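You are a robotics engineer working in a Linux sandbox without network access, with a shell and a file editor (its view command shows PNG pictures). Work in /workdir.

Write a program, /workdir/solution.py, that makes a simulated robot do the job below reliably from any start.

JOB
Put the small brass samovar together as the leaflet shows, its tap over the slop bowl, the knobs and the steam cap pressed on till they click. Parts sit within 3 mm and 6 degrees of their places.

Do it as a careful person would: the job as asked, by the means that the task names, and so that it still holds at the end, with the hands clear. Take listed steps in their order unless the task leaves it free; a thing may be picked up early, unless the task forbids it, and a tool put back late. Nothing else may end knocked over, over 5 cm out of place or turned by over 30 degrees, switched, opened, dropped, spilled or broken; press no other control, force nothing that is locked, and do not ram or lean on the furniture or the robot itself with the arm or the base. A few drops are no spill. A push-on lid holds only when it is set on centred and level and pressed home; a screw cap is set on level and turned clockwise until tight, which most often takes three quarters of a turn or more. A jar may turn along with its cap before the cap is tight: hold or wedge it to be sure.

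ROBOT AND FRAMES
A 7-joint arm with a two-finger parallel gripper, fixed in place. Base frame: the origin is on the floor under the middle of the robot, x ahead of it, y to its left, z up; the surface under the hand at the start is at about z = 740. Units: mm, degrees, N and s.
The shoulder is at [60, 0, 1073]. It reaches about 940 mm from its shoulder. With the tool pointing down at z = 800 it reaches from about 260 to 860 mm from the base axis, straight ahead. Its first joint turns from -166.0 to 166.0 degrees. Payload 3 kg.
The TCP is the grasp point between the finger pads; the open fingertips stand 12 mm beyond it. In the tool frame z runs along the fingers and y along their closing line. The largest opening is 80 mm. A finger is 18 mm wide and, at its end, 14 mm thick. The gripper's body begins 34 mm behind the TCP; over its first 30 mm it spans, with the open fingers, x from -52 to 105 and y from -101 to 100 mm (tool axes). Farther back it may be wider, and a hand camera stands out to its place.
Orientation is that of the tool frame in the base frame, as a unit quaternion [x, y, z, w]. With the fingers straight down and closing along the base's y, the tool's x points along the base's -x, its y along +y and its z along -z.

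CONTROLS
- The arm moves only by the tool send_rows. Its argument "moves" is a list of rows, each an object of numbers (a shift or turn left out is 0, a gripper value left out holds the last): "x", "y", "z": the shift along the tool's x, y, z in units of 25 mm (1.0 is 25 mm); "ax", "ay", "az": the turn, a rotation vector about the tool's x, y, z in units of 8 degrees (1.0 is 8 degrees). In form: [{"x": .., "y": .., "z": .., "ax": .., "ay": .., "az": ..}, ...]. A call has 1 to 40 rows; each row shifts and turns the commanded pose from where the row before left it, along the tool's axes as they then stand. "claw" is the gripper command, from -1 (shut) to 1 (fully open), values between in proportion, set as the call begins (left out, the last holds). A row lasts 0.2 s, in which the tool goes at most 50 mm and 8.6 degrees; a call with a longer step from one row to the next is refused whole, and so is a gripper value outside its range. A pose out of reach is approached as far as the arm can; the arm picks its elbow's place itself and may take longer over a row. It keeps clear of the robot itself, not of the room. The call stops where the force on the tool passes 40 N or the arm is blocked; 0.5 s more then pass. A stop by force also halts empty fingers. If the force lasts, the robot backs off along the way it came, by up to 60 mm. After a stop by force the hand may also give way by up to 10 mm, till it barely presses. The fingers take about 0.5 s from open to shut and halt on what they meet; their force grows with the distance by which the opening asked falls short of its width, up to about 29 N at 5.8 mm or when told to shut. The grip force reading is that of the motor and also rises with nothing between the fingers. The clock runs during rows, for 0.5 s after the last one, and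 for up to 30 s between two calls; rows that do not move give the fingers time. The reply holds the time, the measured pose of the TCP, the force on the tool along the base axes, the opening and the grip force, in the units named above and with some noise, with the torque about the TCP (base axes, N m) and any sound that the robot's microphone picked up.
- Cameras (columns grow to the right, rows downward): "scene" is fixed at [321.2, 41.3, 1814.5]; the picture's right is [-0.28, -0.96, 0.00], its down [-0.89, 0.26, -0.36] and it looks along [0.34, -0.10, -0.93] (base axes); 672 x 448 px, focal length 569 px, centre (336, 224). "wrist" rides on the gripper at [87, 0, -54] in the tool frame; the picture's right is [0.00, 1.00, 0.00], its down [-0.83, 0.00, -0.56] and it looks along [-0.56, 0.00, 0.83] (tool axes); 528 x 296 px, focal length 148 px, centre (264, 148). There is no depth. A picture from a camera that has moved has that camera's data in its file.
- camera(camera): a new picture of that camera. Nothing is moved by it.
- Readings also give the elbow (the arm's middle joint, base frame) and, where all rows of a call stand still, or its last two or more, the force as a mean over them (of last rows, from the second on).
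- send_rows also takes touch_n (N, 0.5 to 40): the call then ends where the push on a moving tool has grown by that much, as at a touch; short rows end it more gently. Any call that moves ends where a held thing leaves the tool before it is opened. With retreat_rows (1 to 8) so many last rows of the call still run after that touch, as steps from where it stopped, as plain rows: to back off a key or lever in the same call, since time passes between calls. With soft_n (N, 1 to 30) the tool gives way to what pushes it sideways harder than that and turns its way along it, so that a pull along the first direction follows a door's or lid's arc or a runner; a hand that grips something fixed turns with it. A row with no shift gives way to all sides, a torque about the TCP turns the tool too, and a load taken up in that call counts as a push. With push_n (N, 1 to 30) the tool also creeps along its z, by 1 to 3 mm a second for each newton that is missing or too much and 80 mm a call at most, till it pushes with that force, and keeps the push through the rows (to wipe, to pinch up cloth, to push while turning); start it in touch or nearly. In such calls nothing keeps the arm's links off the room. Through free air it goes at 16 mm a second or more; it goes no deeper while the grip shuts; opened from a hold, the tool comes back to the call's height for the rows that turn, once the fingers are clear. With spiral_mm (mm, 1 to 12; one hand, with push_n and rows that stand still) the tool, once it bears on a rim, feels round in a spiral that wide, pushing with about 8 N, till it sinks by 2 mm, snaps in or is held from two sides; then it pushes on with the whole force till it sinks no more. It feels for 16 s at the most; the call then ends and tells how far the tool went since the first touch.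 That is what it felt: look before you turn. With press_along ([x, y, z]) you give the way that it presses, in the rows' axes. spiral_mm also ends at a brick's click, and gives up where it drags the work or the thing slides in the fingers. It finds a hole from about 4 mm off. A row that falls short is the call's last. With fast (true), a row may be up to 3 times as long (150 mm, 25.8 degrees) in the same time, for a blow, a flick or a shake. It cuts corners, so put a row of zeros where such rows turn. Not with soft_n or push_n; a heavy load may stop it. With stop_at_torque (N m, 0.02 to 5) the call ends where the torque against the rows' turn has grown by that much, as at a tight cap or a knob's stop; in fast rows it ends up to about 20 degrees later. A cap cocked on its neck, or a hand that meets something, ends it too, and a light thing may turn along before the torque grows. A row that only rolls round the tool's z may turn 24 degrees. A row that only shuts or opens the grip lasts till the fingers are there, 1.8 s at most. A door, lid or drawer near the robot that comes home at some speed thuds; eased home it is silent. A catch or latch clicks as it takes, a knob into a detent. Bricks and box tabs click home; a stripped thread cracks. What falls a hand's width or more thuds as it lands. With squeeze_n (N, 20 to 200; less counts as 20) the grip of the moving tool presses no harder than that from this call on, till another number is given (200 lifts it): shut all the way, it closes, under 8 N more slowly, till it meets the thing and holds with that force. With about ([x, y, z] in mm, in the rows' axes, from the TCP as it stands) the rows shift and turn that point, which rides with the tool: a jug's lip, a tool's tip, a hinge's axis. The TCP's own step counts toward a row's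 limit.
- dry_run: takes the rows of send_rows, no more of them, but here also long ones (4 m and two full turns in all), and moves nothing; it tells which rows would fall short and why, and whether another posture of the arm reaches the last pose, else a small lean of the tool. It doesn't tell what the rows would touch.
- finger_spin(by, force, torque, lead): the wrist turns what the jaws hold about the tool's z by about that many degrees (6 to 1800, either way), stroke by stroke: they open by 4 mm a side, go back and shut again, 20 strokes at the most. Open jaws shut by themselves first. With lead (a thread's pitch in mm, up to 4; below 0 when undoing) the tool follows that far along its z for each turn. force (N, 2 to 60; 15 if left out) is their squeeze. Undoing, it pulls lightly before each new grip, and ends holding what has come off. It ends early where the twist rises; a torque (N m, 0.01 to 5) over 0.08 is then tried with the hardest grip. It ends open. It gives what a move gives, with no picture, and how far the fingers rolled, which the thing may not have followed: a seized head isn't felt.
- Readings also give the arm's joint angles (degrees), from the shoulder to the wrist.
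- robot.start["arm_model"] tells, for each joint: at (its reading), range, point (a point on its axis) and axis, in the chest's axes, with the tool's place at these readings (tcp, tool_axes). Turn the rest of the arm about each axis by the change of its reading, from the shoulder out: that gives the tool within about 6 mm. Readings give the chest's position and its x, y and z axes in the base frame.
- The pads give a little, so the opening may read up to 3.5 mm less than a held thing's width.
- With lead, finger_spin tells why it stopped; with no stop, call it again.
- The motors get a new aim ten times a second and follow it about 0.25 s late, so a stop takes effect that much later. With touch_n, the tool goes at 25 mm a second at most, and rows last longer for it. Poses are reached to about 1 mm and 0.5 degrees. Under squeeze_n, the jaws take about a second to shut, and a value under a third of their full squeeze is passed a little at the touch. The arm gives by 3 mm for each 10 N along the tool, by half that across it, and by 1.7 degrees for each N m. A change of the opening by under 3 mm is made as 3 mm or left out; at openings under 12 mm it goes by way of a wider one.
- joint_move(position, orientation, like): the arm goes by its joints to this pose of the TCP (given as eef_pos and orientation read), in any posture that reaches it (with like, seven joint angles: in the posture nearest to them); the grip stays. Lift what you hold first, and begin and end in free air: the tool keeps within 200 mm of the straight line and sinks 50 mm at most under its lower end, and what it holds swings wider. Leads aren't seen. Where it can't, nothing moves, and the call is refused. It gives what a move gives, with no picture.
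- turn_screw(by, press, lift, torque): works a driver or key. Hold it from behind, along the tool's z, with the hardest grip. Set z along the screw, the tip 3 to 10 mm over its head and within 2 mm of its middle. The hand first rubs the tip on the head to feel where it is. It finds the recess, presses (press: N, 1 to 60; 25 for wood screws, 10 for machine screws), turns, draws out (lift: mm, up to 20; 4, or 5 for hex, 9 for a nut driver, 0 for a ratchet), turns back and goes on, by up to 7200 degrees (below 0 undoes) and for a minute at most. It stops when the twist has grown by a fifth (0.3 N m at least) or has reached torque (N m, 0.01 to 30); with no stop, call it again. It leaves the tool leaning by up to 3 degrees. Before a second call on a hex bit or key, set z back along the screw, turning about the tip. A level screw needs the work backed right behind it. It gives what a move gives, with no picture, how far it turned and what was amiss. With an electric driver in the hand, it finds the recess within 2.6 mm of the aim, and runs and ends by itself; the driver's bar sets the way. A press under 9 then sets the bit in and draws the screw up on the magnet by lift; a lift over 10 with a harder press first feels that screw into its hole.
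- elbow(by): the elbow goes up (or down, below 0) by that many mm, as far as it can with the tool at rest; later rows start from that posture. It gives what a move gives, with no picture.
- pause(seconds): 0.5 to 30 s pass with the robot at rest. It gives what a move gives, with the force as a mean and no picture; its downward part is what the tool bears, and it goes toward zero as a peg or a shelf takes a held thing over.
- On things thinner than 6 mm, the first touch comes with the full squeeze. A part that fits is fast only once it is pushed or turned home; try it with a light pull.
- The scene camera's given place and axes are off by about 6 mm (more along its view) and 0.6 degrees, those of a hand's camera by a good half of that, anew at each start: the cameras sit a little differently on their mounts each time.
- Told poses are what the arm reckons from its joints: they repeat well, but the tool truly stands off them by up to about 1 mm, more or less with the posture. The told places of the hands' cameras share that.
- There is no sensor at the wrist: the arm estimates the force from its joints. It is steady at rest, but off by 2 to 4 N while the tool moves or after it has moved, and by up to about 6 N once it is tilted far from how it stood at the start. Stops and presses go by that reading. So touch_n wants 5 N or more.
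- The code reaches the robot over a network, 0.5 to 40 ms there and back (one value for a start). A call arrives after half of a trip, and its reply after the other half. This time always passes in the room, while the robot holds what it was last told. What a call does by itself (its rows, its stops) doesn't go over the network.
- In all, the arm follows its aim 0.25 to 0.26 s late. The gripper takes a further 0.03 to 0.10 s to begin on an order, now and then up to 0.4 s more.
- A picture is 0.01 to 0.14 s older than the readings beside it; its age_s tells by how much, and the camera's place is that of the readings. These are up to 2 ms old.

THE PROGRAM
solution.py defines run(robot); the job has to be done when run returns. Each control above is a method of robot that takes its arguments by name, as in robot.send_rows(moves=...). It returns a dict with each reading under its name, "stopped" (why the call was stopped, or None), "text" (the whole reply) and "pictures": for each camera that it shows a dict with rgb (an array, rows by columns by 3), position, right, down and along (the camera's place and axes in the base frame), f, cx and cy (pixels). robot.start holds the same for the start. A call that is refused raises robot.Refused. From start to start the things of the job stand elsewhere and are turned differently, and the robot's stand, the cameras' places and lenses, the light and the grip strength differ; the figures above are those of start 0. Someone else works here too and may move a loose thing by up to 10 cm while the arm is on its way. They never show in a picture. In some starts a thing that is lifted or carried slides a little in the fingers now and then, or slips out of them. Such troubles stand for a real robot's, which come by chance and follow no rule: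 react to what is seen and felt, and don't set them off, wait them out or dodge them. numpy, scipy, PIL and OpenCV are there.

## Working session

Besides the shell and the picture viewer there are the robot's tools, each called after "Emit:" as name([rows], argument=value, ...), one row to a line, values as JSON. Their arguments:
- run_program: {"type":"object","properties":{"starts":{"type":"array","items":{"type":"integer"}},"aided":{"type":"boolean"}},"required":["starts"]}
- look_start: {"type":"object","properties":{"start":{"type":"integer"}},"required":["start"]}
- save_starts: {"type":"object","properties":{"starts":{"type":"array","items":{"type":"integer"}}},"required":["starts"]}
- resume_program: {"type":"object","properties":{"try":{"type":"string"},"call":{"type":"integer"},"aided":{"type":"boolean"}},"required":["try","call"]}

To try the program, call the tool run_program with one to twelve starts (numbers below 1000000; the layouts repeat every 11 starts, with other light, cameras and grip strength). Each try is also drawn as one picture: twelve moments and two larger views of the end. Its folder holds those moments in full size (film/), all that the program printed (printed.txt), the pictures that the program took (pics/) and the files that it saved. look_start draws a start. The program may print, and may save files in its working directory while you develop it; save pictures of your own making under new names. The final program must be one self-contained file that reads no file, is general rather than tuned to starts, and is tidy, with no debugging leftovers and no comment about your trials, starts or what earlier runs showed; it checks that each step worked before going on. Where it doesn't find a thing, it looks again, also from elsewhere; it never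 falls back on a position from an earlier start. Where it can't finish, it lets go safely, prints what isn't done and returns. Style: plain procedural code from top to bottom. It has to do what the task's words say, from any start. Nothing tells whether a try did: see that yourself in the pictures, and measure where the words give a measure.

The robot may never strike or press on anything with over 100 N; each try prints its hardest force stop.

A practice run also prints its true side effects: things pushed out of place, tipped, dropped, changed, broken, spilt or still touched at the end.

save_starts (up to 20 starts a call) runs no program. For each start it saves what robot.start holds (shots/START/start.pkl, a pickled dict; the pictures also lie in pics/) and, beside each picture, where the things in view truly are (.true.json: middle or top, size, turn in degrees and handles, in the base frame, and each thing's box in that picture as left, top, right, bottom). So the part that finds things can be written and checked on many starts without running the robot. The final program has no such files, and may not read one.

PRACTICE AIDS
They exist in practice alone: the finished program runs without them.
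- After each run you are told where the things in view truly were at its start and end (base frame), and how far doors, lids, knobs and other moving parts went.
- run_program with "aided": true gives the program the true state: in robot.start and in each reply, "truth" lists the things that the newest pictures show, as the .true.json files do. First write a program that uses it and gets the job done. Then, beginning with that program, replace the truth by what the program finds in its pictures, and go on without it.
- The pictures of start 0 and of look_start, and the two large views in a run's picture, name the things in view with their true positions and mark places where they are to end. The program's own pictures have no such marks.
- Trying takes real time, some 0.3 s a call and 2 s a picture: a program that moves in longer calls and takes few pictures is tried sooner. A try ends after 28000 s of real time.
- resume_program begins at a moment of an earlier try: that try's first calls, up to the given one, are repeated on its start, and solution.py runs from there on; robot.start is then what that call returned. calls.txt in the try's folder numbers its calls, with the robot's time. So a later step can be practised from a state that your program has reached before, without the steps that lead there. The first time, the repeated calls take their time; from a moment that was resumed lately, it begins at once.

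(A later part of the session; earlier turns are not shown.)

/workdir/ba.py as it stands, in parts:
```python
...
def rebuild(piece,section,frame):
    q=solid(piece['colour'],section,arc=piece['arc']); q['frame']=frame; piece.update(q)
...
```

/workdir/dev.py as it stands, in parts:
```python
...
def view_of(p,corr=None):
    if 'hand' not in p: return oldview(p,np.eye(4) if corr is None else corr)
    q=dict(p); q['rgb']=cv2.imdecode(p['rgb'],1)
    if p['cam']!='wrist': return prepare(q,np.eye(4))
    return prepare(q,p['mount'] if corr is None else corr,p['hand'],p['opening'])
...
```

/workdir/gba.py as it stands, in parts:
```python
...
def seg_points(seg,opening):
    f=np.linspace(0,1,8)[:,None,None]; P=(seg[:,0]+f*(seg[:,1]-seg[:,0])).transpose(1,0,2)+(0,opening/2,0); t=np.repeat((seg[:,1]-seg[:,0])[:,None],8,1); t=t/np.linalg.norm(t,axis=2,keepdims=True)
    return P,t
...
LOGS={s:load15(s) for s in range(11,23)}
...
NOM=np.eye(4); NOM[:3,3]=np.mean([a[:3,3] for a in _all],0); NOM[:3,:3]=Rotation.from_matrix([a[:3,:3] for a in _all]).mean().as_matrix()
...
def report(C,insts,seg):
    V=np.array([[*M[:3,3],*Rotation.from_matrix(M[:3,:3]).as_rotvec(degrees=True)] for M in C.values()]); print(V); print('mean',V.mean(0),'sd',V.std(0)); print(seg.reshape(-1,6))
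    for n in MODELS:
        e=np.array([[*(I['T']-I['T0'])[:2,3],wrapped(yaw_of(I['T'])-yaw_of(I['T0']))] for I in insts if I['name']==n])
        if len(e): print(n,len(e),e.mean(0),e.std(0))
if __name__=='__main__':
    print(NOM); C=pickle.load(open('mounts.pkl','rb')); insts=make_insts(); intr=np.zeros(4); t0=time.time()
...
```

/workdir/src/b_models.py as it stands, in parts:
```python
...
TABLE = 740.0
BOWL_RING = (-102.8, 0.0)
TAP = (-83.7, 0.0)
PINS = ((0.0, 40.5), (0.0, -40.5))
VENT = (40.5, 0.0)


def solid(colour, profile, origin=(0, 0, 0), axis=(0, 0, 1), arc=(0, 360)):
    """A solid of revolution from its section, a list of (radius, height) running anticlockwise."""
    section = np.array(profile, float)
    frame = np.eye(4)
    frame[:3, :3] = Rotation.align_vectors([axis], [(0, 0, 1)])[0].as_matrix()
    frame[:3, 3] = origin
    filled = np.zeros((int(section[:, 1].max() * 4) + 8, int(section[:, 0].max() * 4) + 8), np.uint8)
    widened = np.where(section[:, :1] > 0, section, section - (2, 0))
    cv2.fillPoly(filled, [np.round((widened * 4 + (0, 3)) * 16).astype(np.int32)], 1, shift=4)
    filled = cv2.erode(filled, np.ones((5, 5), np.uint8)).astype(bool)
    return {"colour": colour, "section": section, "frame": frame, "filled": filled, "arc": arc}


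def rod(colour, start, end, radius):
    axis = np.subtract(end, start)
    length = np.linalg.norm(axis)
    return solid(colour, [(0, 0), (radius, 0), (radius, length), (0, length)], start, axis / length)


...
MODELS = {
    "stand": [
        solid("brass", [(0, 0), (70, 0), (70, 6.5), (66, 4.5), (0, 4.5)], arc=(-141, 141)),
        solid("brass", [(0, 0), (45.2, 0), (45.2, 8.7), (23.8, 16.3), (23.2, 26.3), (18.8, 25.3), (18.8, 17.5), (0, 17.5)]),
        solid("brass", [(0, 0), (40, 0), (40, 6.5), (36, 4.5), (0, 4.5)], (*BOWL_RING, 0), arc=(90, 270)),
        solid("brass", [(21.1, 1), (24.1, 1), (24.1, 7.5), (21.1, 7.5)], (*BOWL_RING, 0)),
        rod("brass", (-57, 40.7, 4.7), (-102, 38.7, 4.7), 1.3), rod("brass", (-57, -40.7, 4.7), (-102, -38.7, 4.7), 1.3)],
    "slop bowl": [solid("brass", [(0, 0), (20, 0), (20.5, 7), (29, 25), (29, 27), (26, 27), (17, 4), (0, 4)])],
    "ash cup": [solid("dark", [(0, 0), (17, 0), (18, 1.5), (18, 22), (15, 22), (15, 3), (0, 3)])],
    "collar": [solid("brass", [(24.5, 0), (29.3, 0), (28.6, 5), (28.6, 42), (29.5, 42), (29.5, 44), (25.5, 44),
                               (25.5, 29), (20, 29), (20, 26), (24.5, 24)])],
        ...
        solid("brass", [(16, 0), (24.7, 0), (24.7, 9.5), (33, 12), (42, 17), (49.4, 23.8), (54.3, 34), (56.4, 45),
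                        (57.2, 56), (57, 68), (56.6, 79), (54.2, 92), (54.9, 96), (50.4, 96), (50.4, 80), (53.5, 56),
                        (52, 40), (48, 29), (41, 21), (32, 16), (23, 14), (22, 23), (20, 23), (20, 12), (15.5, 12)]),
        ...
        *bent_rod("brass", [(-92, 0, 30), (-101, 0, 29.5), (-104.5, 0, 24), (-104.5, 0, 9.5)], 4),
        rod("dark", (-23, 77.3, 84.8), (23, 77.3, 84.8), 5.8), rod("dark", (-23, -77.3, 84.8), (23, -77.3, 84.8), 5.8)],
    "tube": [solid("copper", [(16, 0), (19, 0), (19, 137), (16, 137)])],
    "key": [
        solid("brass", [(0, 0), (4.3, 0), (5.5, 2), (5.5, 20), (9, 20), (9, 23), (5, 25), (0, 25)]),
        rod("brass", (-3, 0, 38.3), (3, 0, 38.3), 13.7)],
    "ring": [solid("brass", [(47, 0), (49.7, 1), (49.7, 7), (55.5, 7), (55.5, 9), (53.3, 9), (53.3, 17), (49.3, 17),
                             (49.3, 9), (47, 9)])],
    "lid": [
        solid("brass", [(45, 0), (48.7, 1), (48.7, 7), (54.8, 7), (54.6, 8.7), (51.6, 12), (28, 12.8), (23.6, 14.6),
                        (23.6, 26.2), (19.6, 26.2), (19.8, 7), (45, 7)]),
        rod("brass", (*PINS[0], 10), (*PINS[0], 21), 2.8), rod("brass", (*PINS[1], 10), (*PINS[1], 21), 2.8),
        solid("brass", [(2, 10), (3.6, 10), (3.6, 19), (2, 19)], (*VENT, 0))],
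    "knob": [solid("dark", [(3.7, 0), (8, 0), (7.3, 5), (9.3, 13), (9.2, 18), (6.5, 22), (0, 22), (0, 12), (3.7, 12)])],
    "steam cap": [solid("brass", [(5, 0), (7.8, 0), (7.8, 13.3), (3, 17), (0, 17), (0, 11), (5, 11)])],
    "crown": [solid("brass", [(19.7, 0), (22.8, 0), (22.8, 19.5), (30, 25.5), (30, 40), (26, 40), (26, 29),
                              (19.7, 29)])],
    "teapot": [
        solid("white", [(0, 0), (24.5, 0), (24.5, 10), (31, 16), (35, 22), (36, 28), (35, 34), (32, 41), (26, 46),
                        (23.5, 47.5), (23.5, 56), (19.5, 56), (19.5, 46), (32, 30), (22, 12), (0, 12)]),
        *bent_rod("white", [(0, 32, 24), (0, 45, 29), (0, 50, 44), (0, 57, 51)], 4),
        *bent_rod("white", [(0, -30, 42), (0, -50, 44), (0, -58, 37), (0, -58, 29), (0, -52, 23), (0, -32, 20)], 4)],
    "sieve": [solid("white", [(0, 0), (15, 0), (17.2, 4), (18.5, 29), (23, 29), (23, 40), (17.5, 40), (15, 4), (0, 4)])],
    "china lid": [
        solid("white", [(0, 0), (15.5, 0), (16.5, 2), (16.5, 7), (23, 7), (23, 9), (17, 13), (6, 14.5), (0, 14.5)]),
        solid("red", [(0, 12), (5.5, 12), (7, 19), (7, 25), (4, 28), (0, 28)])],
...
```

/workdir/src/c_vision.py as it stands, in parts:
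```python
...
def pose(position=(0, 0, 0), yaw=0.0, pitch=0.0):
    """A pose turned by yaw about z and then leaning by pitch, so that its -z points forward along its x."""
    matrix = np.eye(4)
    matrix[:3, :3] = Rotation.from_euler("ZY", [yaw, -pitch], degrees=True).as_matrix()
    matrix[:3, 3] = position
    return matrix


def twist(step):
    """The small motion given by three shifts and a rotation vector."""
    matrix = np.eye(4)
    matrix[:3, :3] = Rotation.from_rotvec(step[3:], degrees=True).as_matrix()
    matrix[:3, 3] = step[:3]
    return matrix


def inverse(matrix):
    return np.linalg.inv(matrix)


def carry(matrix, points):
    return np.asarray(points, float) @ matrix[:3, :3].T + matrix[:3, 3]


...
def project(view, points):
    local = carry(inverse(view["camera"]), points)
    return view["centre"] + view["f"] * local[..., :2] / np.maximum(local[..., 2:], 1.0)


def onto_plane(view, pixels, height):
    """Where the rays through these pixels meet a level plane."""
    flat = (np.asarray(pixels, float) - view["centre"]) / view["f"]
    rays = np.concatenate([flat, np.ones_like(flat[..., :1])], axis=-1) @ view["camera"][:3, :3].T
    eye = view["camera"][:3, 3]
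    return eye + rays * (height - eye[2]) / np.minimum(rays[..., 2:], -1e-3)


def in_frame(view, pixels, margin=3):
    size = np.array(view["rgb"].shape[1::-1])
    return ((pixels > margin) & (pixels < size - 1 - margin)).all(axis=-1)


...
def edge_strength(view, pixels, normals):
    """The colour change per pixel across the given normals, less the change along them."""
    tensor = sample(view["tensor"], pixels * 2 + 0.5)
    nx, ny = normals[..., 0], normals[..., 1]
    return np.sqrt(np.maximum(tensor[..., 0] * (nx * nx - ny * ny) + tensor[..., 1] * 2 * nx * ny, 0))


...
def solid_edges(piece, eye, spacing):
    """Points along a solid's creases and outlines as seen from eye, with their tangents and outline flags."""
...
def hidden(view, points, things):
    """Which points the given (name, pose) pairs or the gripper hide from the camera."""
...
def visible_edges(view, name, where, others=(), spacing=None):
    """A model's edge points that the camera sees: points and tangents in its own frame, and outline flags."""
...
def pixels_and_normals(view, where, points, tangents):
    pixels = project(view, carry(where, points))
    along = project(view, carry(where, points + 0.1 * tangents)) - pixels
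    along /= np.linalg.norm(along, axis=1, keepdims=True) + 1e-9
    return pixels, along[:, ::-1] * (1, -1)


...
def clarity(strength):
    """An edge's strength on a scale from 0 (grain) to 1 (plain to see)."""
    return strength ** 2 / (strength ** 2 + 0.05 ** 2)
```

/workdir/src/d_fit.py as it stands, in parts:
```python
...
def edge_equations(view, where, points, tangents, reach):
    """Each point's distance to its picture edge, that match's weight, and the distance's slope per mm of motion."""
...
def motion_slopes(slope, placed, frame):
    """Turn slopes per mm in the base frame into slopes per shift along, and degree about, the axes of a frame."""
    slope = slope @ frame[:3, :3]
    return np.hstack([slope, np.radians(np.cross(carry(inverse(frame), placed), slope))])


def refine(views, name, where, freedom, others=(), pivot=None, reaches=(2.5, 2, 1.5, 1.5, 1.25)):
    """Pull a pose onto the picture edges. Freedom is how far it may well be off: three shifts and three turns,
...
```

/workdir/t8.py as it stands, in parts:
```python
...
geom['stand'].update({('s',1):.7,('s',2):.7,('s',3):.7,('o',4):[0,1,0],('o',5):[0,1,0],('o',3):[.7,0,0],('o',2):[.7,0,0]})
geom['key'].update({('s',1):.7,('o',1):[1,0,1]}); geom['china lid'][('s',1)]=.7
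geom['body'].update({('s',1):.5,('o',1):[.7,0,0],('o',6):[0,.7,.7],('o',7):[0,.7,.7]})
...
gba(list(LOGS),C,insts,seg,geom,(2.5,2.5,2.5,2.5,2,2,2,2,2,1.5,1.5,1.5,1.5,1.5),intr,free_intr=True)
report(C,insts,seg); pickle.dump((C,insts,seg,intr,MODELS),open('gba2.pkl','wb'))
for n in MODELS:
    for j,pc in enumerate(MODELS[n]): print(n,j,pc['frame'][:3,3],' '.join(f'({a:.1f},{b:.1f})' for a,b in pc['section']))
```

```bash
cd /workdir; cat > t9.py <<'EOF'
from gba import *
import gba as G
C,insts,seg,intr,M2=pickle.load(open('gba2.pkl','rb'))
def proj(v,W,k):
    l=carry(inverse(v['camera']),W); u=l[:,:2]/l[:,2:]; return v['centre']+k[:2]+(v['f']+k[2])*u*(1+k[3]*(u*u).sum(1,keepdims=True))
for s in (12,13,15,17,20,16):
    L=LOGS[s]; obs=[]
    for k,p in enumerate(L):
        if k==0: continue
        v=view_of(p,C[s]); eye=v['camera'][:3,3]; H=v['told']@inverse(NOM); v['hand']=H
        mine=[I for I in insts if I['start']==s and k in I['pics']]
        for I in mine:
            n,T=I['name'],I['T0']; d=np.linalg.norm(eye-T[:3,3])
            if d>400 or not in_frame(v,project(v,T[:3,3]),10): continue
            oth=[(J['name'],J['T']) for J in mine if J is not I and np.linalg.norm(J['T'][:3,3]-T[:3,3])<170]
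            own,q=refine([v],n,T,(2,2,2,.3,.3,.5),oth,reaches=(3,2.5,2,2,2,2,1.5,1.5))
            P,t,_=visible_edges(v,n,own,oth)
            if len(P)<20 or q<.3: continue
            px,nm=pixels_and_normals(v,own,P,t); w=edge_equations(v,own,P,t,1.5)[1]
            obs.append((v['told'],carry(T,P[::3]),px[::3],(nm*np.sqrt(w)[:,None])[::3]))
    v0=dict(centre=v['centre'],f=v['f'])
    for mask in ([0,0,0,0],[0,0,1,0],[0,0,1,1],[1,1,1,1]):
        mask=np.array(mask)
        def res(x): return np.concatenate([((proj({**v0,'camera':t@twist(x[:6])},W,x[6:]*mask)-px)*nm).sum(1) for t,W,px,nm in obs]+[x[6:]*.01])
        r=least_squares(res,np.zeros(10),loss='soft_l1',f_scale=.5); print(s,len(obs),np.round(r.x[:9],2),round(r.x[9],4),round(np.sqrt(np.mean(r.fun**2)),3))
EOF
OMP_NUM_THREADS=1 timeout 570 python3 t9.py
```

```text
12 142 [ 0.65 -0.5   5.96  0.16 -0.24 -0.01  0.    0.    0.  ] 0.0 0.272
12 142 [ 0.65 -0.51  5.89  0.15 -0.24 -0.01  0.    0.    0.07] 0.0 0.272
12 142 [ 0.64 -0.53  5.96  0.15 -0.24 -0.01  0.    0.    0.09] -0.0005 0.271
12 142 [ 0.53 -0.39  5.88  0.06 -0.25 -0.01 -0.14  0.38  0.13] -0.0005 0.268
13 144 [ 1.08 -0.89 -2.19  0.01 -0.45 -0.07  0.    0.    0.  ] 0.0 0.289
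13 144 [ 1.09 -0.93 -2.5  -0.01 -0.45 -0.07 -0.    0.    0.29] 0.0 0.288
13 144 [ 1.1  -0.98 -2.22 -0.02 -0.45 -0.07  0.   -0.    0.29] -0.0014 0.283
13 144 [ 1.06 -0.97 -2.24 -0.02 -0.46 -0.07 -0.06  0.03  0.3 ] -0.0014 0.283
15 194 [ 0.75 -0.71  7.23 -0.77  0.29  0.09  0.    0.    0.  ] 0.0 0.278
15 194 [ 0.75 -0.72  7.15 -0.77  0.29  0.09  0.    0.    0.08] 0.0 0.278
15 194 [ 0.71 -0.8   7.37 -0.8   0.3   0.1   0.    0.    0.18] -0.0017 0.27
15 194 [ 0.75 -0.71  7.36 -0.85  0.31  0.09  0.06  0.24  0.18] -0.0017 0.269
17 163 [-0.07 -4.69  3.37  0.07 -0.04 -0.42  0.    0.    0.  ] 0.0 0.285
17 163 [-0.06 -4.73  3.07  0.05 -0.05 -0.42  0.    0.    0.27] 0.0 0.283
17 163 [-0.11 -4.75  3.38  0.05 -0.03 -0.42  0.   -0.    0.32] -0.0019 0.276
17 163 [-0.17 -4.65  3.35  0.01 -0.04 -0.42 -0.09  0.21  0.33] -0.0018 0.275
20 203 [ 1.4  -3.51 -6.77 -0.08 -0.37 -0.16  0.    0.    0.  ] 0.0 0.282
20 203 [ 1.41 -3.54 -7.02 -0.09 -0.37 -0.16  0.    0.    0.22] 0.0 0.281
20 203 [ 1.41 -3.56 -6.91 -0.1  -0.37 -0.16 -0.    0.    0.23] -0.0006 0.28
20 203 [ 1.32 -3.57 -6.91 -0.09 -0.38 -0.15 -0.11 -0.02  0.23] -0.0006 0.28
16 200 [ 0.03 -1.8  -0.53  0.   -0.34  0.01  0.    0.    0.  ] 0.0 0.329
16 200 [ 0.03 -1.79 -0.44  0.01 -0.34  0.01  0.    0.   -0.08] 0.0 0.329
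16 200 [ 0.05 -1.84 -0.22 -0.01 -0.34  0.01  0.   -0.   -0.07] -0.001 0.325
16 200 [-0.06 -1.74 -0.23 -0.05 -0.35  0.02 -0.12  0.2  -0.07] -0.0011 0.324
```

```bash
cd /workdir; cat > gb2.py <<'EOF'
from gba import *
import scipy.sparse as sp
OFF=np.arange(-4.5,4.6,.25)
def peaks(v,T,P,t):
    px,nm=pixels_and_normals(v,T,P,t); pr=edge_strength(v,px[:,None]+OFF[:,None]*nm[:,None],nm[:,None])
    a,b,c=pr[:,:-2],pr[:,1:-1],pr[:,2:]; ok=(b>a)&(b>=c); pos=OFF[1:-1]+.125*(a-c)/np.minimum(a-2*b+c,-1e-9)
    o=np.argsort(-(b*ok),axis=1)[:,:4]; r=np.arange(len(P))[:,None]
    return np.where(ok[r,o],pos[r,o],9).astype(np.float32),(b*ok)[r,o].astype(np.float32)
def gba2(C,insts,seg,geom,reaches,LOGS=LOGS):
    idx={}; sig=[]; starts=list(LOGS)
    def add(k,s): idx[k]=np.arange(len(sig),len(sig)+len(s)); sig.extend(s)
    for s in starts: add(('c',s),[4,4,4,.6,.6,.6]); add(('k',s),[.4,.4,.4,.03,.03,.03])
    for j in range(len(seg)): add(('g',j),[0,2,2]*2 if j<8 else [3,0,3]*2)
    for i,I in enumerate(insts): add(('i',i),np.array(I['free'])*.1)
    for n,g in geom.items():
        for j,pc in enumerate(MODELS[n]):
            S=np.full(pc['section'].shape,float(g.get(('s',j),g.get('s',0) if j==0 else 0))); S[pc['section'][:,0]==0,0]=0
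            if j==0: S[pc['section'][:,1]==0,1]=0
            add((n,j,'s'),S.ravel()); add((n,j,'o'),g.get(('o',j),[0]*3))
    sig=np.array(sig,float); JJ=[];PK=[];ST=[];WW=[];TG=[]
    def acc(cols,J,pk,w,tag):
        cols=np.concatenate(cols); J=(np.hstack(J)*sig[cols]).astype(np.float32); r,c=np.nonzero(J)
        JJ.append((r+acc.n,cols[c],J[r,c])); acc.n+=len(J); PK.append(pk[0]); ST.append(pk[1]); WW.append(np.broadcast_to(w,len(J))); TG.extend([tag]*len(J))
    acc.n=0
    for s in starts:
        for k,p in enumerate(LOGS[s]):
            if k==0: continue
            v=view_of(p,C[s]); eye=v['camera'][:3,3]; H=v['told']@inverse(NOM); v['hand']=H
            if k%3==0:
              Pa,ta=seg_points(seg,v['opening'])
              for j in range(len(seg)):
                for m in (1,-1):
                    M=np.array([1,m,1]); P=Pa[j]*M; t=ta[j]*M; W=carry(H,P); ok=in_frame(v,project(v,W))
                    if ok.sum()<2: continue
                    sl=edge_equations(v,H,P,t,1)[2]; f=np.linspace(0,1,8)[:,None]; sl2=sl@H[:3,:3]*M
                    acc([idx[('c',s)],idx[('g',j)]],[-motion_slopes(sl,W,v['camera']),np.hstack([sl2*(1-f),sl2*f])],peaks(v,H,P,t),ok*(.3 if j<8 else .1),f'g{j}')
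            mine=[(i,I) for i,I in enumerate(insts) if I['start']==s and k in I['pics']]
            for i,I in mine:
                n,T=I['name'],I['T0']; d=np.linalg.norm(eye-T[:3,3])
                if d>(380 if n in('stand','body','lid','ring') else 290) or not in_frame(v,project(v,T[:3,3]),10): continue
                oth=[(J['name'],J['T0']) for _,J in mine if np.linalg.norm(J['T'][:3,3]-T[:3,3])<170]
                for j,pc in enumerate(MODELS[n]):
                    P,t,o=solid_edges(pc,carry(inverse(T),eye),2*d/v['f']); W=carry(T,P)
                    keep=in_frame(v,project(v,W))
                    if keep.any(): keep[keep]=~hidden(v,W[keep],oth)
                    if keep.sum()<2: continue
                    P,t,W=P[keep],t[keep],W[keep]; sl=edge_equations(v,T,P,t,1)[2]
                    cols=[idx[('c',s)],idx[('i',i)],idx[('k',s)]]; J=[-motion_slopes(sl,W,v['camera']),motion_slopes(sl,W,T),motion_slopes(sl,W,pose((650,0,740)))]
                    if n in geom:
                        F=T@pc['frame']; loc=carry(inverse(F),W); r=np.hypot(loc[:,0],loc[:,1]); sl2=sl@F[:3,:3]
                        dr=(sl2[:,0]*loc[:,0]+sl2[:,1]*loc[:,1])/np.maximum(r,1e-6); dz=sl2[:,2]
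                        S=pc['section']; D=np.roll(S,-1,0)-S; q=np.stack([r,loc[:,2]],1)[:,None]-S
                        f=np.clip((q*D).sum(2)/(D*D).sum(1),0,1); e=np.linalg.norm(q-f[...,None]*D,axis=2).argmin(1); f=f[np.arange(len(e)),e]
                        G=np.zeros((len(P),len(S),2)); rr=np.arange(len(P))
                        for ee,ff in ((e,1-f),((e+1)%len(S),f)): G[rr,ee,0]+=ff*dr; G[rr,ee,1]+=ff*dz
                        cols+=[idx[(n,j,'s')],idx[(n,j,'o')]]; J+=[G.reshape(len(P),-1),sl@T[:3,:3]]
                    acc(cols,J,peaks(v,T,P,t),.1,n)
    r,c,x=(np.concatenate(a) for a in zip(*JJ)); J=sp.csr_matrix((x,(r,c)),shape=(acc.n,len(sig))); PK=np.vstack(PK); ST=np.vstack(ST); WW=np.concatenate(WW); TG=np.array(TG); tot=np.zeros(len(sig)); rows=np.arange(acc.n)
    for reach in reaches:
        e=PK-(J@tot)[:,None]; b=(np.sqrt(ST)*np.exp(-1.5*(e/reach)**2)).argmax(1); e=e[rows,b]; w0=clarity(ST[rows,b])/(1+(e/(.3*reach))**2)**2; w=w0*WW
        tot+=1.5*np.linalg.solve((J.T@J.multiply(w[:,None])).toarray()+np.eye(len(sig)),J.T@(w*e)-tot)
    print(acc.n,{t:round(float(w0[TG==t].mean()),2) for t in np.unique(TG).tolist()},flush=True); d=tot*sig
    for s in starts: C[s]=C[s]@twist(d[idx[('c',s)]])
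    for j in range(len(seg)): seg[j]+=d[idx[('g',j)]].reshape(2,3)
    for i,I in enumerate(insts): I['T']=I['T0']@twist(d[idx[('i',i)]])
    print('kin',np.std([d[idx[('k',s)]] for s in starts],0),np.mean([d[idx[('k',s)]] for s in starts],0))
    for n in geom:
        for j,pc in enumerate(MODELS[n]):
            fr=pc['frame'].copy(); fr[:3,3]+=d[idx[(n,j,'o')]]
            rebuild(pc,np.maximum(pc['section']+d[idx[(n,j,'s')]].reshape(-1,2),0),fr)
if __name__=='__main__':
    C,insts,seg,intr,_=pickle.load(open('gba2.pkl','rb'))
    gba2(C,insts,seg,{},[3]*10+[2.5]*10+[2]*10)
    geom={n:{'s':.25} for n in MODELS}
    geom['stand'].update({('s',1):.25,('s',2):.25,('s',3):.25,('o',4):[0,1,0],('o',5):[0,1,0],('o',3):[.3,0,0],('o',2):[.3,0,0]})
    geom['key'].update({('s',1):.3,('o',1):[1,0,1]}); geom['china lid'][('s',1)]=.3
    geom['body'].update({('s',1):.2,('o',1):[.3,0,0],('o',6):[0,.7,.7],('o',7):[0,.7,.7]})
    geom['lid'].update({('o',1):[0,.5,0],('o',2):[0,.5,0],('o',3):[.5,0,0]})
    for j in range(1,9): geom['teapot'][('o',j)]=[0,1.5,1.5]
    for it in range(2): gba2(C,insts,seg,geom,[2.5]*10+[2]*15+[1.5]*10)
    report(C,insts,seg); pickle.dump((C,insts,seg,intr,MODELS),open('gba3.pkl','wb'))
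    for n in MODELS:
        for j,pc in enumerate(MODELS[n]):
            if len(pc['section'])>4 or j==0 or n in('stand','key') : print(n,j,pc['frame'][:3,3],' '.join(f'({a:.1f},{b:.1f})' for a,b in pc['section']))
            else: print(n,j,pc['frame'][:3,3])
EOF
OMP_NUM_THREADS=1 timeout 570 python3 gb2.py | cut -c1-450
```

```text
456347 {'ash cup': 0.47, 'body': 0.34, 'china lid': 0.36, 'collar': 0.31, 'crown': 0.38, 'g0': 0.66, 'g1': 0.83, 'g2': 0.66, 'g3': 0.63, 'g4': 0.57, 'g5': 0.74, 'g6': 0.85, 'g7': 0.58, 'g8': 0.42, 'grate': 0.4, 'key': 0.32, 'knob': 0.37, 'lid': 0.38, 'ring': 0.29, 'sieve': 0.4, 'slop bowl': 0.38, 'stand': 0.33, 'steam cap': 0.36, 'teapot': 0.25, 'tube': 0.25}
kin [0.35 0.44 0.35 0.01 0.01 0.02] [-0.02  0.11  0.05 -0.   -0.01  0.01]
458533 {'ash cup': 0.4, 'body': 0.3, 'china lid': 0.34, 'collar': 0.28, 'crown': 0.36, 'g0': 0.58, 'g1': 0.72, 'g2': 0.58, 'g3': 0.54, 'g4': 0.49, 'g5': 0.67, 'g6': 0.81, 'g7': 0.49, 'g8': 0.42, 'grate': 0.33, 'key': 0.29, 'knob': 0.39, 'lid': 0.35, 'ring': 0.36, 'sieve': 0.35, 'slop bowl': 0.36, 'stand': 0.36, 'steam cap': 0.34, 'teapot': 0.24, 'tube': 0.24}
kin [0.31 0.53 0.41 0.01 0.01 0.02] [-0.02  0.09  0.05 -0.   -0.    0.01]
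452088 {'ash cup': 0.4, 'body': 0.31, 'china lid': 0.36, 'collar': 0.32, 'crown': 0.38, 'g0': 0.58, 'g1': 0.73, 'g2': 0.58, 'g3': 0.55, 'g4': 0.48, 'g5': 0.67, 'g6': 0.8, 'g7': 0.49, 'g8': 0.43, 'grate': 0.34, 'key': 0.3, 'knob': 0.41, 'lid': 0.37, 'ring': 0.39, 'sieve': 0.36, 'slop bowl': 0.37, 'stand': 0.38, 'steam cap': 0.36, 'teapot': 0.26, 'tube': 0.26}
kin [0.31 0.55 0.4  0.01 0.01 0.03] [ 0.    0.08  0.05 -0.01 -0.    0.01]
[[ 3.02 -3.72 -3.36  0.42  0.02  0.12]
 [ 0.47 -1.15  5.87  0.1  -0.2   0.02]
 [ 0.85 -0.51 -2.72  0.04 -0.47 -0.08]
 [-2.28  3.16  3.92  0.21 -0.42 -0.11]
 [ 0.89 -0.93  7.58 -0.74  0.28  0.09]
 [ 0.9  -1.4  -0.48  0.07 -0.43 -0.07]
 [ 0.36 -5.09  3.56  0.06 -0.08 -0.46]
 [ 1.05  2.98  4.21 -0.19  0.04  0.34]
 [ 1.25  1.07  5.63  0.6   0.07 -0.01]
 [ 1.95 -3.28 -7.59 -0.13 -0.4  -0.21]
 [-1.3  -1.09 -3.97 -0.19 -0.27  0.02]
 [ 0.88 -1.96 -0.08  0.34 -0.74  0.16]]
mean [ 0.67 -0.99  1.05  0.05 -0.22 -0.02] sd [1.31 2.38 4.55 0.33 0.28 0.19]
[[ -9.    14.48  -6.    -9.    14.53   5.  ]
 [ -9.     8.95  -6.04  -9.     9.25   4.96]
 [ -9.    -0.03  -9.23  -9.     5.97  -9.38]
 [ -9.    17.22   7.73  -9.    25.33  19.96]
 [ -9.    26.55  25.1   -9.    26.39  30.09]
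 [  9.     1.59   5.02   9.     6.08   5.11]
 [ -7.     7.3    6.31   7.     7.16   6.45]
 [  9.     9.32   8.56   9.    14.31  17.83]
 [-13.92 -35.    34.22 -13.79  40.    34.11]]
stand 13 [ 0.01 -0.   -0.  ] [0.03 0.05 0.01]
slop bowl 12 [-0.  0.  0.] [0.01 0.02 0.  ]
ash cup 12 [-0.  0.  0.] [0.01 0.01 0.  ]
collar 12 [-0.  0.  0.] [0.01 0.01 0.  ]
grate 12 [ 0. -0.  0.] [0. 0. 0.]
body 12 [-0.01 -0.    0.  ] [0.02 0.02 0.01]
tube 12 [0. 0. 0.] [0. 0. 0.]
key 13 [ 0. -0.  0.] [0.01 0.01 0.  ]
ring 12 [0. 0. 0.] [0.03 0.04 0.  ]
lid 12 [0.01 0.   0.  ] [0.02 0.02 0.  ]
knob 24 [-0. -0.  0.] [0.01 0.01 0.  ]
steam cap 6 [-0.  0.  0.] [0.   0.01 0.  ]
crown 12 [-0. -0.  0.] [0.02 0.01 0.  ]
teapot 13 [-0.   -0.01 -0.  ] [0.02 0.01 0.01]
sieve 12 [0.01 0.   0.  ] [0.01 0.01 0.  ]
china lid 12 [0. 0. 0.] [0.01 0.01 0.  ]
stand 0 [0. 0. 0.] (0.0,0.0) (69.7,0.0) (71.5,6.1) (66.0,4.5) (0.0,4.5)
stand 1 [0. 0. 0.] (0.0,0.0) (45.2,0.0) (46.1,7.9) (24.6,16.0) (23.4,26.1) (18.6,24.6) (18.4,17.0) (0.0,17.5)
stand 2 [-103.09    0.      0.  ] (0.0,0.0) (39.7,0.4) (40.4,6.7) (36.0,4.5) (0.0,4.5)
stand 3 [-103.36    0.      0.  ] (21.1,1.0) (24.1,1.0) (22.9,7.5) (21.2,7.4)
stand 4 [-57.    42.98   4.7 ] (0.0,0.0) (1.3,0.0) (1.3,45.0) (0.0,45.0)
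stand 5 [-57.  -42.9   4.7] (0.0,0.0) (1.3,0.0) (1.3,45.0) (0.0,45.0)
slop bowl 0 [0. 0. 0.] (0.0,0.0) (19.6,0.0) (20.5,7.0) (29.1,25.0) (29.6,27.0) (25.7,27.0) (17.2,4.2) (0.0,4.0)
ash cup 0 [0. 0. 0.] (0.0,0.0) (16.9,0.0) (17.8,1.5) (18.1,21.9) (14.9,22.1) (15.0,3.0) (0.0,3.0)
collar 0 [0. 0. 0.] (24.6,0.0) (29.5,0.0) (28.6,5.0) (28.6,42.0) (29.5,42.1) (30.4,44.2) (25.4,43.7) (25.6,29.0) (19.8,29.0) (20.0,26.0) (24.5,24.0)
grate 0 [0. 0. 0.] (0.0,0.0) (24.1,0.0) (24.4,3.9) (5.9,4.0) (6.0,21.0) (4.1,23.0) (0.0,23.0)
body 0 [0. 0. 0.] (15.9,0.0) (24.6,0.0) (24.7,9.5) (33.0,12.0) (42.1,16.9) (49.6,23.6) (54.4,34.0) (56.5,45.0) (57.3,56.0) (57.1,68.0) (57.0,79.0) (54.2,92.0) (55.2,96.2) (51.0,96.0) (50.5,80.0) (53.5,56.0) (52.0,40.0) (48.0,29.0) (41.0,21.0) (32.0,16.0) (23.0,14.0) (21.8,23.0) (20.1,22.9) (20.0,12.0) (15.4,12.0)
body 1 [-84.08   0.     0.  ] (0.0,16.0) (9.1,20.9) (10.3,47.1) (7.0,47.2) (5.9,26.0) (0.0,26.0)
body 2 [-50.   0.  30.]
body 3 [-92.   0.  30.]
body 4 [-101.     0.    29.5]
body 5 [-104.5    0.    24. ]
body 6 [-23.    77.92  83.99]
body 7 [-23.   -78.03  83.9 ]
tube 0 [0. 0. 0.] (16.0,0.0) (18.6,0.0) (18.7,137.1) (15.6,137.0)
key 0 [0. 0. 0.] (0.0,0.0) (4.3,0.0) (5.5,2.0) (5.5,20.0) (9.0,20.0) (9.2,22.9) (5.0,25.0) (0.0,25.0)
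key 1 [-2.93  0.   38.14] (0.0,0.0) (13.4,0.0) (13.8,6.1) (0.0,6.0)
ring 0 [0. 0. 0.] (47.7,0.0) (49.7,1.0) (49.7,7.0) (55.9,7.3) (56.7,8.5) (52.8,10.0) (54.6,17.1) (48.9,15.6) (50.0,9.8) (46.8,8.8)
lid 0 [0. 0. 0.] (45.0,0.0) (48.7,1.0) (48.7,7.0) (55.3,7.1) (54.6,8.7) (52.2,11.9) (28.0,12.8) (23.6,14.5) (24.0,26.2) (18.9,26.1) (19.9,7.1) (45.0,7.0)
lid 1 [ 0.   40.87 10.  ]
lid 2 [  0.   -40.68  10.  ]
lid 3 [40.78  0.    0.  ]
knob 0 [0. 0. 0.] (3.7,0.0) (7.5,0.0) (7.1,5.0) (8.8,13.1) (8.8,17.9) (6.9,21.7) (0.0,22.0) (0.0,12.0) (3.7,12.0)
steam cap 0 [0. 0. 0.] (5.0,0.0) (7.7,0.0) (8.1,13.2) (3.1,17.1) (0.0,17.0) (0.0,11.0) (5.0,11.0)
crown 0 [0. 0. 0.] (20.0,0.0) (22.9,0.0) (22.8,19.5) (29.4,25.7) (30.2,40.0) (26.8,40.0) (26.3,29.4) (19.2,29.5)
teapot 0 [0. 0. 0.] (0.0,0.0) (24.4,0.0) (24.6,9.9) (31.1,15.9) (35.3,21.9) (36.6,28.0) (35.2,34.1) (32.4,41.3) (26.0,46.0) (23.5,47.2) (23.7,56.2) (20.1,56.0) (19.1,45.6) (32.1,30.1) (22.0,12.0) (0.0,12.0)
teapot 1 [ 0.   32.53 22.22]
teapot 2 [ 0.   44.49 27.27]
teapot 3 [ 0.   50.53 44.42]
teapot 4 [  0.   -31.09  41.44]
teapot 5 [  0.   -49.03  43.66]
teapot 6 [  0.   -55.64  36.94]
teapot 7 [  0.   -56.86  29.94]
teapot 8 [  0.   -51.72  23.43]
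sieve 0 [0. 0. 0.] (0.0,0.0) (14.9,0.0) (17.3,4.0) (18.5,29.0) (22.8,29.2) (23.3,40.0) (17.4,40.0) (15.0,4.0) (0.0,4.0)
china lid 0 [0. 0. 0.] (0.0,0.0) (15.5,0.0) (16.5,2.0) (16.5,7.0) (23.1,7.0) (23.6,9.0) (17.0,13.0) (6.0,14.5) (0.0,14.5)
china lid 1 [0. 0. 0.] (0.0,12.0) (5.5,12.0) (6.8,19.0) (6.9,24.8) (3.9,28.1) (0.0,28.0)
```

```bash
cd /workdir; python3 - <<'EOF'
import re
s=open('src/b_models.py').read()
def rep(a,b):
    global s
    assert a in s,a
    s=s.replace(a,b)
rep("BOWL_RING = (-102.8, 0.0)","BOWL_RING = (-103.2, 0.0)"); rep("TAP = (-83.7, 0.0)","TAP = (-84.0, 0.0)")
rep("((0.0, 40.5), (0.0, -40.5))","((0.0, 40.7), (0.0, -40.7))"); rep("VENT = (40.5, 0.0)","VENT = (40.7, 0.0)")
rep("(0, 0), (70, 0), (70, 6.5), (66, 4.5)","(0, 0), (69.7, 0), (71.4, 6.1), (66, 4.5)")
rep("(45.2, 8.7), (23.8, 16.3), (23.2, 26.3), (18.8, 25.3), (18.8, 17.5), (0, 17.5)]),","(46.1, 7.9), (24.6, 16), (23.4, 26.1), (18.6, 24.8), (18.5, 16),\n                        (0, 16)]),")
rep("(40, 0), (40, 6.5), (36, 4.5)","(39.7, 0), (40.4, 6.7), (36, 4.5)")
rep("(24.1, 1), (24.1, 7.5), (21.1, 7.5)","(24.1, 1), (23.2, 7.5), (21.2, 7.5)")
rep('''        rod("brass", (-57, 40.7, 4.7), (-102, 38.7, 4.7), 1.3), rod("brass", (-57, -40.7, 4.7), (-102, -38.7, 4.7), 1.3)],''',
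'''        rod("brass", (-58, 42, 4.7), (-102, 39.7, 4.7), 1.3), rod("brass", (-58, -42, 4.7), (-102, -39.7, 4.7), 1.3)],''')
rep("(20, 0), (20.5, 7), (29, 25), (29, 27), (26, 27), (17, 4)","(19.6, 0), (20.5, 7), (29.1, 25), (29.6, 27), (25.7, 27), (17.2, 4)")
rep("(24.5, 0), (29.3, 0), (28.6, 5), (28.6, 42), (29.5, 42), (29.5, 44), (25.5, 44)","(24.6, 0), (29.5, 0), (28.6, 5), (28.6, 42), (29.6, 42), (30.2, 44), (25.4, 44)")
rep("(54.9, 96), (50.4, 96)","(55.2, 96), (51, 96)")
rep('''(-23, 77.3, 84.8), (23, 77.3, 84.8), 5.8), rod("dark", (-23, -77.3, 84.8), (23, -77.3, 84.8)''','''(-23, 78, 84), (23, 78, 84), 5.8), rod("dark", (-23, -78, 84), (23, -78, 84)''')
rep("(16, 0), (19, 0), (19, 137), (16, 137)","(15.7, 0), (18.7, 0), (18.7, 137), (15.7, 137)")
rep("(-3, 0, 38.3), (3, 0, 38.3), 13.7","(-3, 0, 38.2), (3, 0, 38.2), 13.6")
rep("(47, 0), (49.7, 1), (49.7, 7), (55.5, 7), (55.5, 9), (53.3, 9), (53.3, 17), (49.3, 17),\n                             (49.3, 9), (47, 9)","(47.5, 0), (49.7, 1), (49.7, 7), (55.9, 7.2), (56.4, 8.6), (53.3, 9.8), (54.4, 17),\n                             (49.1, 16.2), (49.8, 9.6), (46.9, 8.9)")
rep("(54.8, 7), (54.6, 8.7), (51.6, 12)","(55.3, 7), (54.6, 8.7), (52.2, 12)"); rep("(23.6, 26.2), (19.6, 26.2)","(24, 26.2), (19.1, 26.2)")
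rep("(3.7, 0), (8, 0), (7.3, 5), (9.3, 13), (9.2, 18), (6.5, 22)","(3.7, 0), (7.5, 0), (7.1, 5), (8.8, 13), (8.8, 18), (6.9, 22)")
rep("(7.8, 0), (7.8, 13.3)","(7.7, 0), (8, 13.2)")
rep("(19.7, 0), (22.8, 0), (22.8, 19.5), (30, 25.5), (30, 40), (26, 40), (26, 29),\n                              (19.7, 29)","(20, 0), (22.9, 0), (22.8, 19.5), (29.4, 25.7), (30.2, 40), (26.8, 40), (26.3, 29.4),\n                              (19.3, 29.4)")
rep("(35, 22), (36, 28), (35, 34), (32, 41)","(35.3, 22), (36.6, 28), (35.2, 34), (32.4, 41)"); rep("(23.5, 56), (19.5, 56)","(23.7, 56), (20, 56)")
rep("[(0, 32, 24), (0, 45, 29), (0, 50, 44), (0, 57, 51)]","[(0, 32, 22.3), (0, 44.7, 27.3), (0, 50.2, 43.5), (0, 57.5, 51.4)]")
rep("[(0, -30, 42), (0, -50, 44), (0, -58, 37), (0, -58, 29), (0, -52, 23), (0, -32, 20)]","[(0, -31, 41.5), (0, -49, 43.6), (0, -56.3, 37), (0, -56.5, 29.5), (0, -51.5, 23.5),\n                            (0, -32, 20.5)]")
rep("(23, 29), (23, 40)","(22.8, 29), (23.3, 40)"); rep("(23, 7), (23, 9)","(23.1, 7), (23.6, 9)")
rep('''    "ring": [''','''    "key block": [solid("wood", [(0, 0), (39, 0), (39, 26), (0, 26)], square=True)],
    "ring": [''')
rep("arc=(0, 360)):","arc=(0, 360), square=False):")
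rep('''"filled": filled, "arc": arc}''','''"filled": filled, "arc": arc, "square": square}''')
s=s.rstrip()+'''

# Straight edges of one finger and of the palm in the hand's frame, with y counted from the finger's pad.
GRIPPER_EDGES = np.array([
    [(-9, 14.5, -6), (-9, 14.5, 5)], [(-9, 9, -6), (-9, 9.2, 5)], [(-9, 0, -9.25), (-9, 6, -9.35)],
    [(-9, 17.2, 7.7), (-9, 25.3, 20)], [(-9, 26.5, 25), (-9, 26.4, 30)], [(9, 1.6, 5), (9, 6, 5.1)],
    [(-7, 7.3, 6.3), (7, 7.2, 6.45)], [(9, 9.3, 8.6), (9, 14.3, 17.8)], [(-13.9, -35, 34.2), (-13.9, 40, 34.1)]])


def surface(name, spacing=1.5):
    """Points all over a part's surface."""
    points = []
    for piece in MODELS[name]:
        section, (start, end) = piece["section"], np.radians(piece["arc"])
        for a, b in zip(section, np.roll(section, -1, axis=0)):
            for r, z in np.linspace(a, b, int(np.linalg.norm(b - a) / spacing) + 1, endpoint=False):
                turn = np.linspace(start, end, int(r * (end - start) / spacing) + 2)
                if piece["square"]:
                    r = r / np.sqrt(2) / np.maximum(abs(np.cos(turn)), abs(np.sin(turn)))
                circle = np.column_stack([r * np.cos(turn), r * np.sin(turn), z + 0 * turn])
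                points.append(circle @ piece["frame"][:3, :3].T + piece["frame"][:3, 3])
    if name == "stand":
        points.append(np.mgrid[-104:-56:spacing, -39:40:spacing, 4:5].reshape(3, -1).T)
    return np.vstack(points).astype(np.float32)


SURFACES = {name: surface(name) for name in MODELS}


'''
open('src/b_models.py','w').write(s)
EOF
cat > t10.py <<'EOF'
from gba import *
C,insts,seg,intr,_=pickle.load(open('gba3.pkl','rb')); pickle.dump((C,insts),open('truth15.pkl','wb'))
print({n:len(p) for n,p in SURFACES.items()})
import matplotlib; matplotlib.use('Agg')
EOF
cat > t10.py <<'EOF'
from gba import *
C,insts,seg,intr,_=pickle.load(open('gba3.pkl','rb')); pickle.dump((C,insts),open('truth15.pkl','wb'))
print({n:len(p) for n,p in SURFACES.items()})
D={}
for s in LOGS:
  ts=[]
  for k in range(1,7):
    v=view_of(LOGS[s][k],C[s]); lg=np.log(cv2.GaussianBlur(v['rgb'],(0,0),.7)+.02); f=np.dstack([lg[...,0]-lg[...,1],lg[...,2]-lg[...,1],lg[...,1]])
    g=(f[...,0]<-.1)&(f[...,2]>-.5*3)&(f[...,1]>-.45); t=np.median(f[g],0); ts.append(t); f=f-t; allm=np.zeros(g.shape,np.uint8)
    mine=[(I['name'],I['T0']) for I in insts if I['start']==s and k in I['pics']]; mine+=[('key block',T@pose((0,0,-6))) for n,T in mine if n=='key']
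    for n,T in mine:
        W=carry(T,SURFACES[n]); px=project(v,W); ok=in_frame(v,px); m=np.zeros(g.shape,np.uint8); q=np.round(px[ok]).astype(int); m[q[:,1],q[:,0]]=1; allm|=m
        if ok.mean()<.9 or hidden(v,W[::50],[]).any() or np.linalg.norm(T[:3,3]-v['camera'][:3,3])>450: continue
        m=cv2.erode(cv2.morphologyEx(m,cv2.MORPH_CLOSE,np.ones((3,3))),np.ones((3,3))); D.setdefault(n,[]).append(f[m>0])
    yy,xx=np.mgrid[:296,:528]; P=onto_plane(v,np.dstack([xx,yy]),740); m=(cv2.dilate(allm,np.ones((9,9)))==0)&(P[...,0]<900)&(P[...,0]>450)&(abs(P[...,1])<450)&(yy<180)
    D.setdefault('table',[]).append(f[m][::20])
  print(s,np.mean(ts,0),np.std(ts,0))
for n,d in D.items():
    d=np.vstack(d); print(f'{n:10s}',*[np.percentile(d[:,c],[1,10,50,90,99]) for c in range(3)])
EOF
python3 t10.py
```

```text
{'stand': 27678, 'slop bowl': 5115, 'ash cup': 3085, 'collar': 8804, 'grate': 2468, 'body': 38239, 'tube': 13965, 'key': 1689, 'key block': 7503, 'ring': 8159, 'lid': 13253, 'knob': 942, 'steam cap': 746, 'crown': 7006, 'teapot': 13712, 'sieve': 5439, 'china lid': 2897}
11 [-0.21 -0.17 -0.99] [0.   0.   0.05]
12 [-0.14 -0.23 -0.95] [0.   0.   0.05]
13 [-0.15 -0.24 -1.02] [0.   0.   0.06]
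14 [-0.22 -0.13 -1.01] [0.01 0.   0.07]
15 [-0.19 -0.17 -1.13] [0.   0.   0.06]
16 [-0.17 -0.21 -0.9 ] [0.01 0.   0.06]
17 [-0.15 -0.23 -1.  ] [0.   0.   0.05]
18 [-0.12 -0.29 -0.92] [0.   0.   0.04]
19 [-0.18 -0.23 -0.98] [0.   0.01 0.07]
20 [-0.16 -0.21 -0.97] [0.   0.   0.07]
21 [-0.17 -0.17 -1.  ] [0.   0.   0.05]
22 [-0.19 -0.21 -0.93] [0.   0.   0.07]
slop bowl  [0.06 0.34 0.5  0.64 0.7 ] [-1.79 -1.32 -0.71 -0.37 -0.23] [-0.96 -0.39  0.02  0.29  0.52]
key        [0.16 0.29 0.44 0.6  0.69] [-1.13 -0.79 -0.4  -0.17  0.07] [-0.71 -0.42  0.05  0.54  0.91]
crown      [0.07 0.13 0.36 0.51 0.58] [-1.17 -0.85 -0.57 -0.32 -0.2 ] [-1.01 -0.78 -0.23  0.28  0.58]
teapot     [0.16 0.2  0.22 0.25 0.41] [-0.04  0.03  0.09  0.12  0.15] [-0.95 -0.52  0.46  0.82  0.95]
sieve      [0.07 0.15 0.21 0.25 0.29] [-0.05  0.01  0.08  0.12  0.15] [-1.76 -1.24 -0.16  0.68  0.86]
china lid  [0.14 0.18 0.22 0.6  1.16] [0.05 0.09 0.11 0.16 0.21] [-0.58 -0.08  0.69  0.87  0.94]
knob       [-0.02  0.09  0.24  0.3   0.34] [-0.2  -0.1   0.01  0.1   0.15] [-1.57 -1.34 -0.82 -0.46 -0.06]
key block  [0.24 0.41 0.53 0.57 0.63] [-0.87 -0.42 -0.22 -0.11 -0.03] [-1.09 -0.7  -0.25  0.05  0.71]
table      [-0.05 -0.03  0.    0.04  0.08] [-0.05 -0.03  0.    0.03  0.05] [-0.54 -0.33 -0.04  0.12  0.21]
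stand      [0.18 0.37 0.43 0.48 0.55] [-0.97 -0.62 -0.5  -0.38  0.04] [-0.29 -0.04  0.15  0.42  1.02]
ash cup    [0.02 0.15 0.28 0.37 0.47] [-0.26 -0.13 -0.03  0.04  0.11] [-2.47 -2.08 -1.37 -0.71 -0.34]
collar     [0.06 0.12 0.38 0.54 0.64] [-1.38 -1.06 -0.62 -0.35 -0.24] [-1.15 -0.76 -0.42  0.23  0.53]
grate      [0.14 0.21 0.27 0.88 1.2 ] [-0.42 -0.12 -0.03  0.02  0.14] [-2.68 -1.96 -0.82 -0.6  -0.45]
tube       [0.09 0.29 0.62 0.92 1.21] [-0.65 -0.52 -0.36 -0.1   0.2 ] [-2.8  -2.2  -0.88 -0.38 -0.08]
body       [0.11 0.21 0.27 0.41 0.52] [-0.96 -0.69 -0.05  0.06  0.12] [-1.1  -0.72 -0.34  0.22  0.66]
ring       [0.19 0.3  0.38 0.46 0.51] [-1.06 -0.82 -0.43 -0.25 -0.03] [-0.61 -0.46  0.07  0.44  0.79]
lid        [0.15 0.34 0.39 0.44 0.5 ] [-0.9  -0.54 -0.45 -0.34 -0.09] [-0.68  0.06  0.3   0.44  0.78]
steam cap  [0.15 0.2  0.32 0.4  0.42] [-0.56 -0.46 -0.33 -0.08 -0.01] [-0.46  0.02  0.33  0.74  0.84]
```

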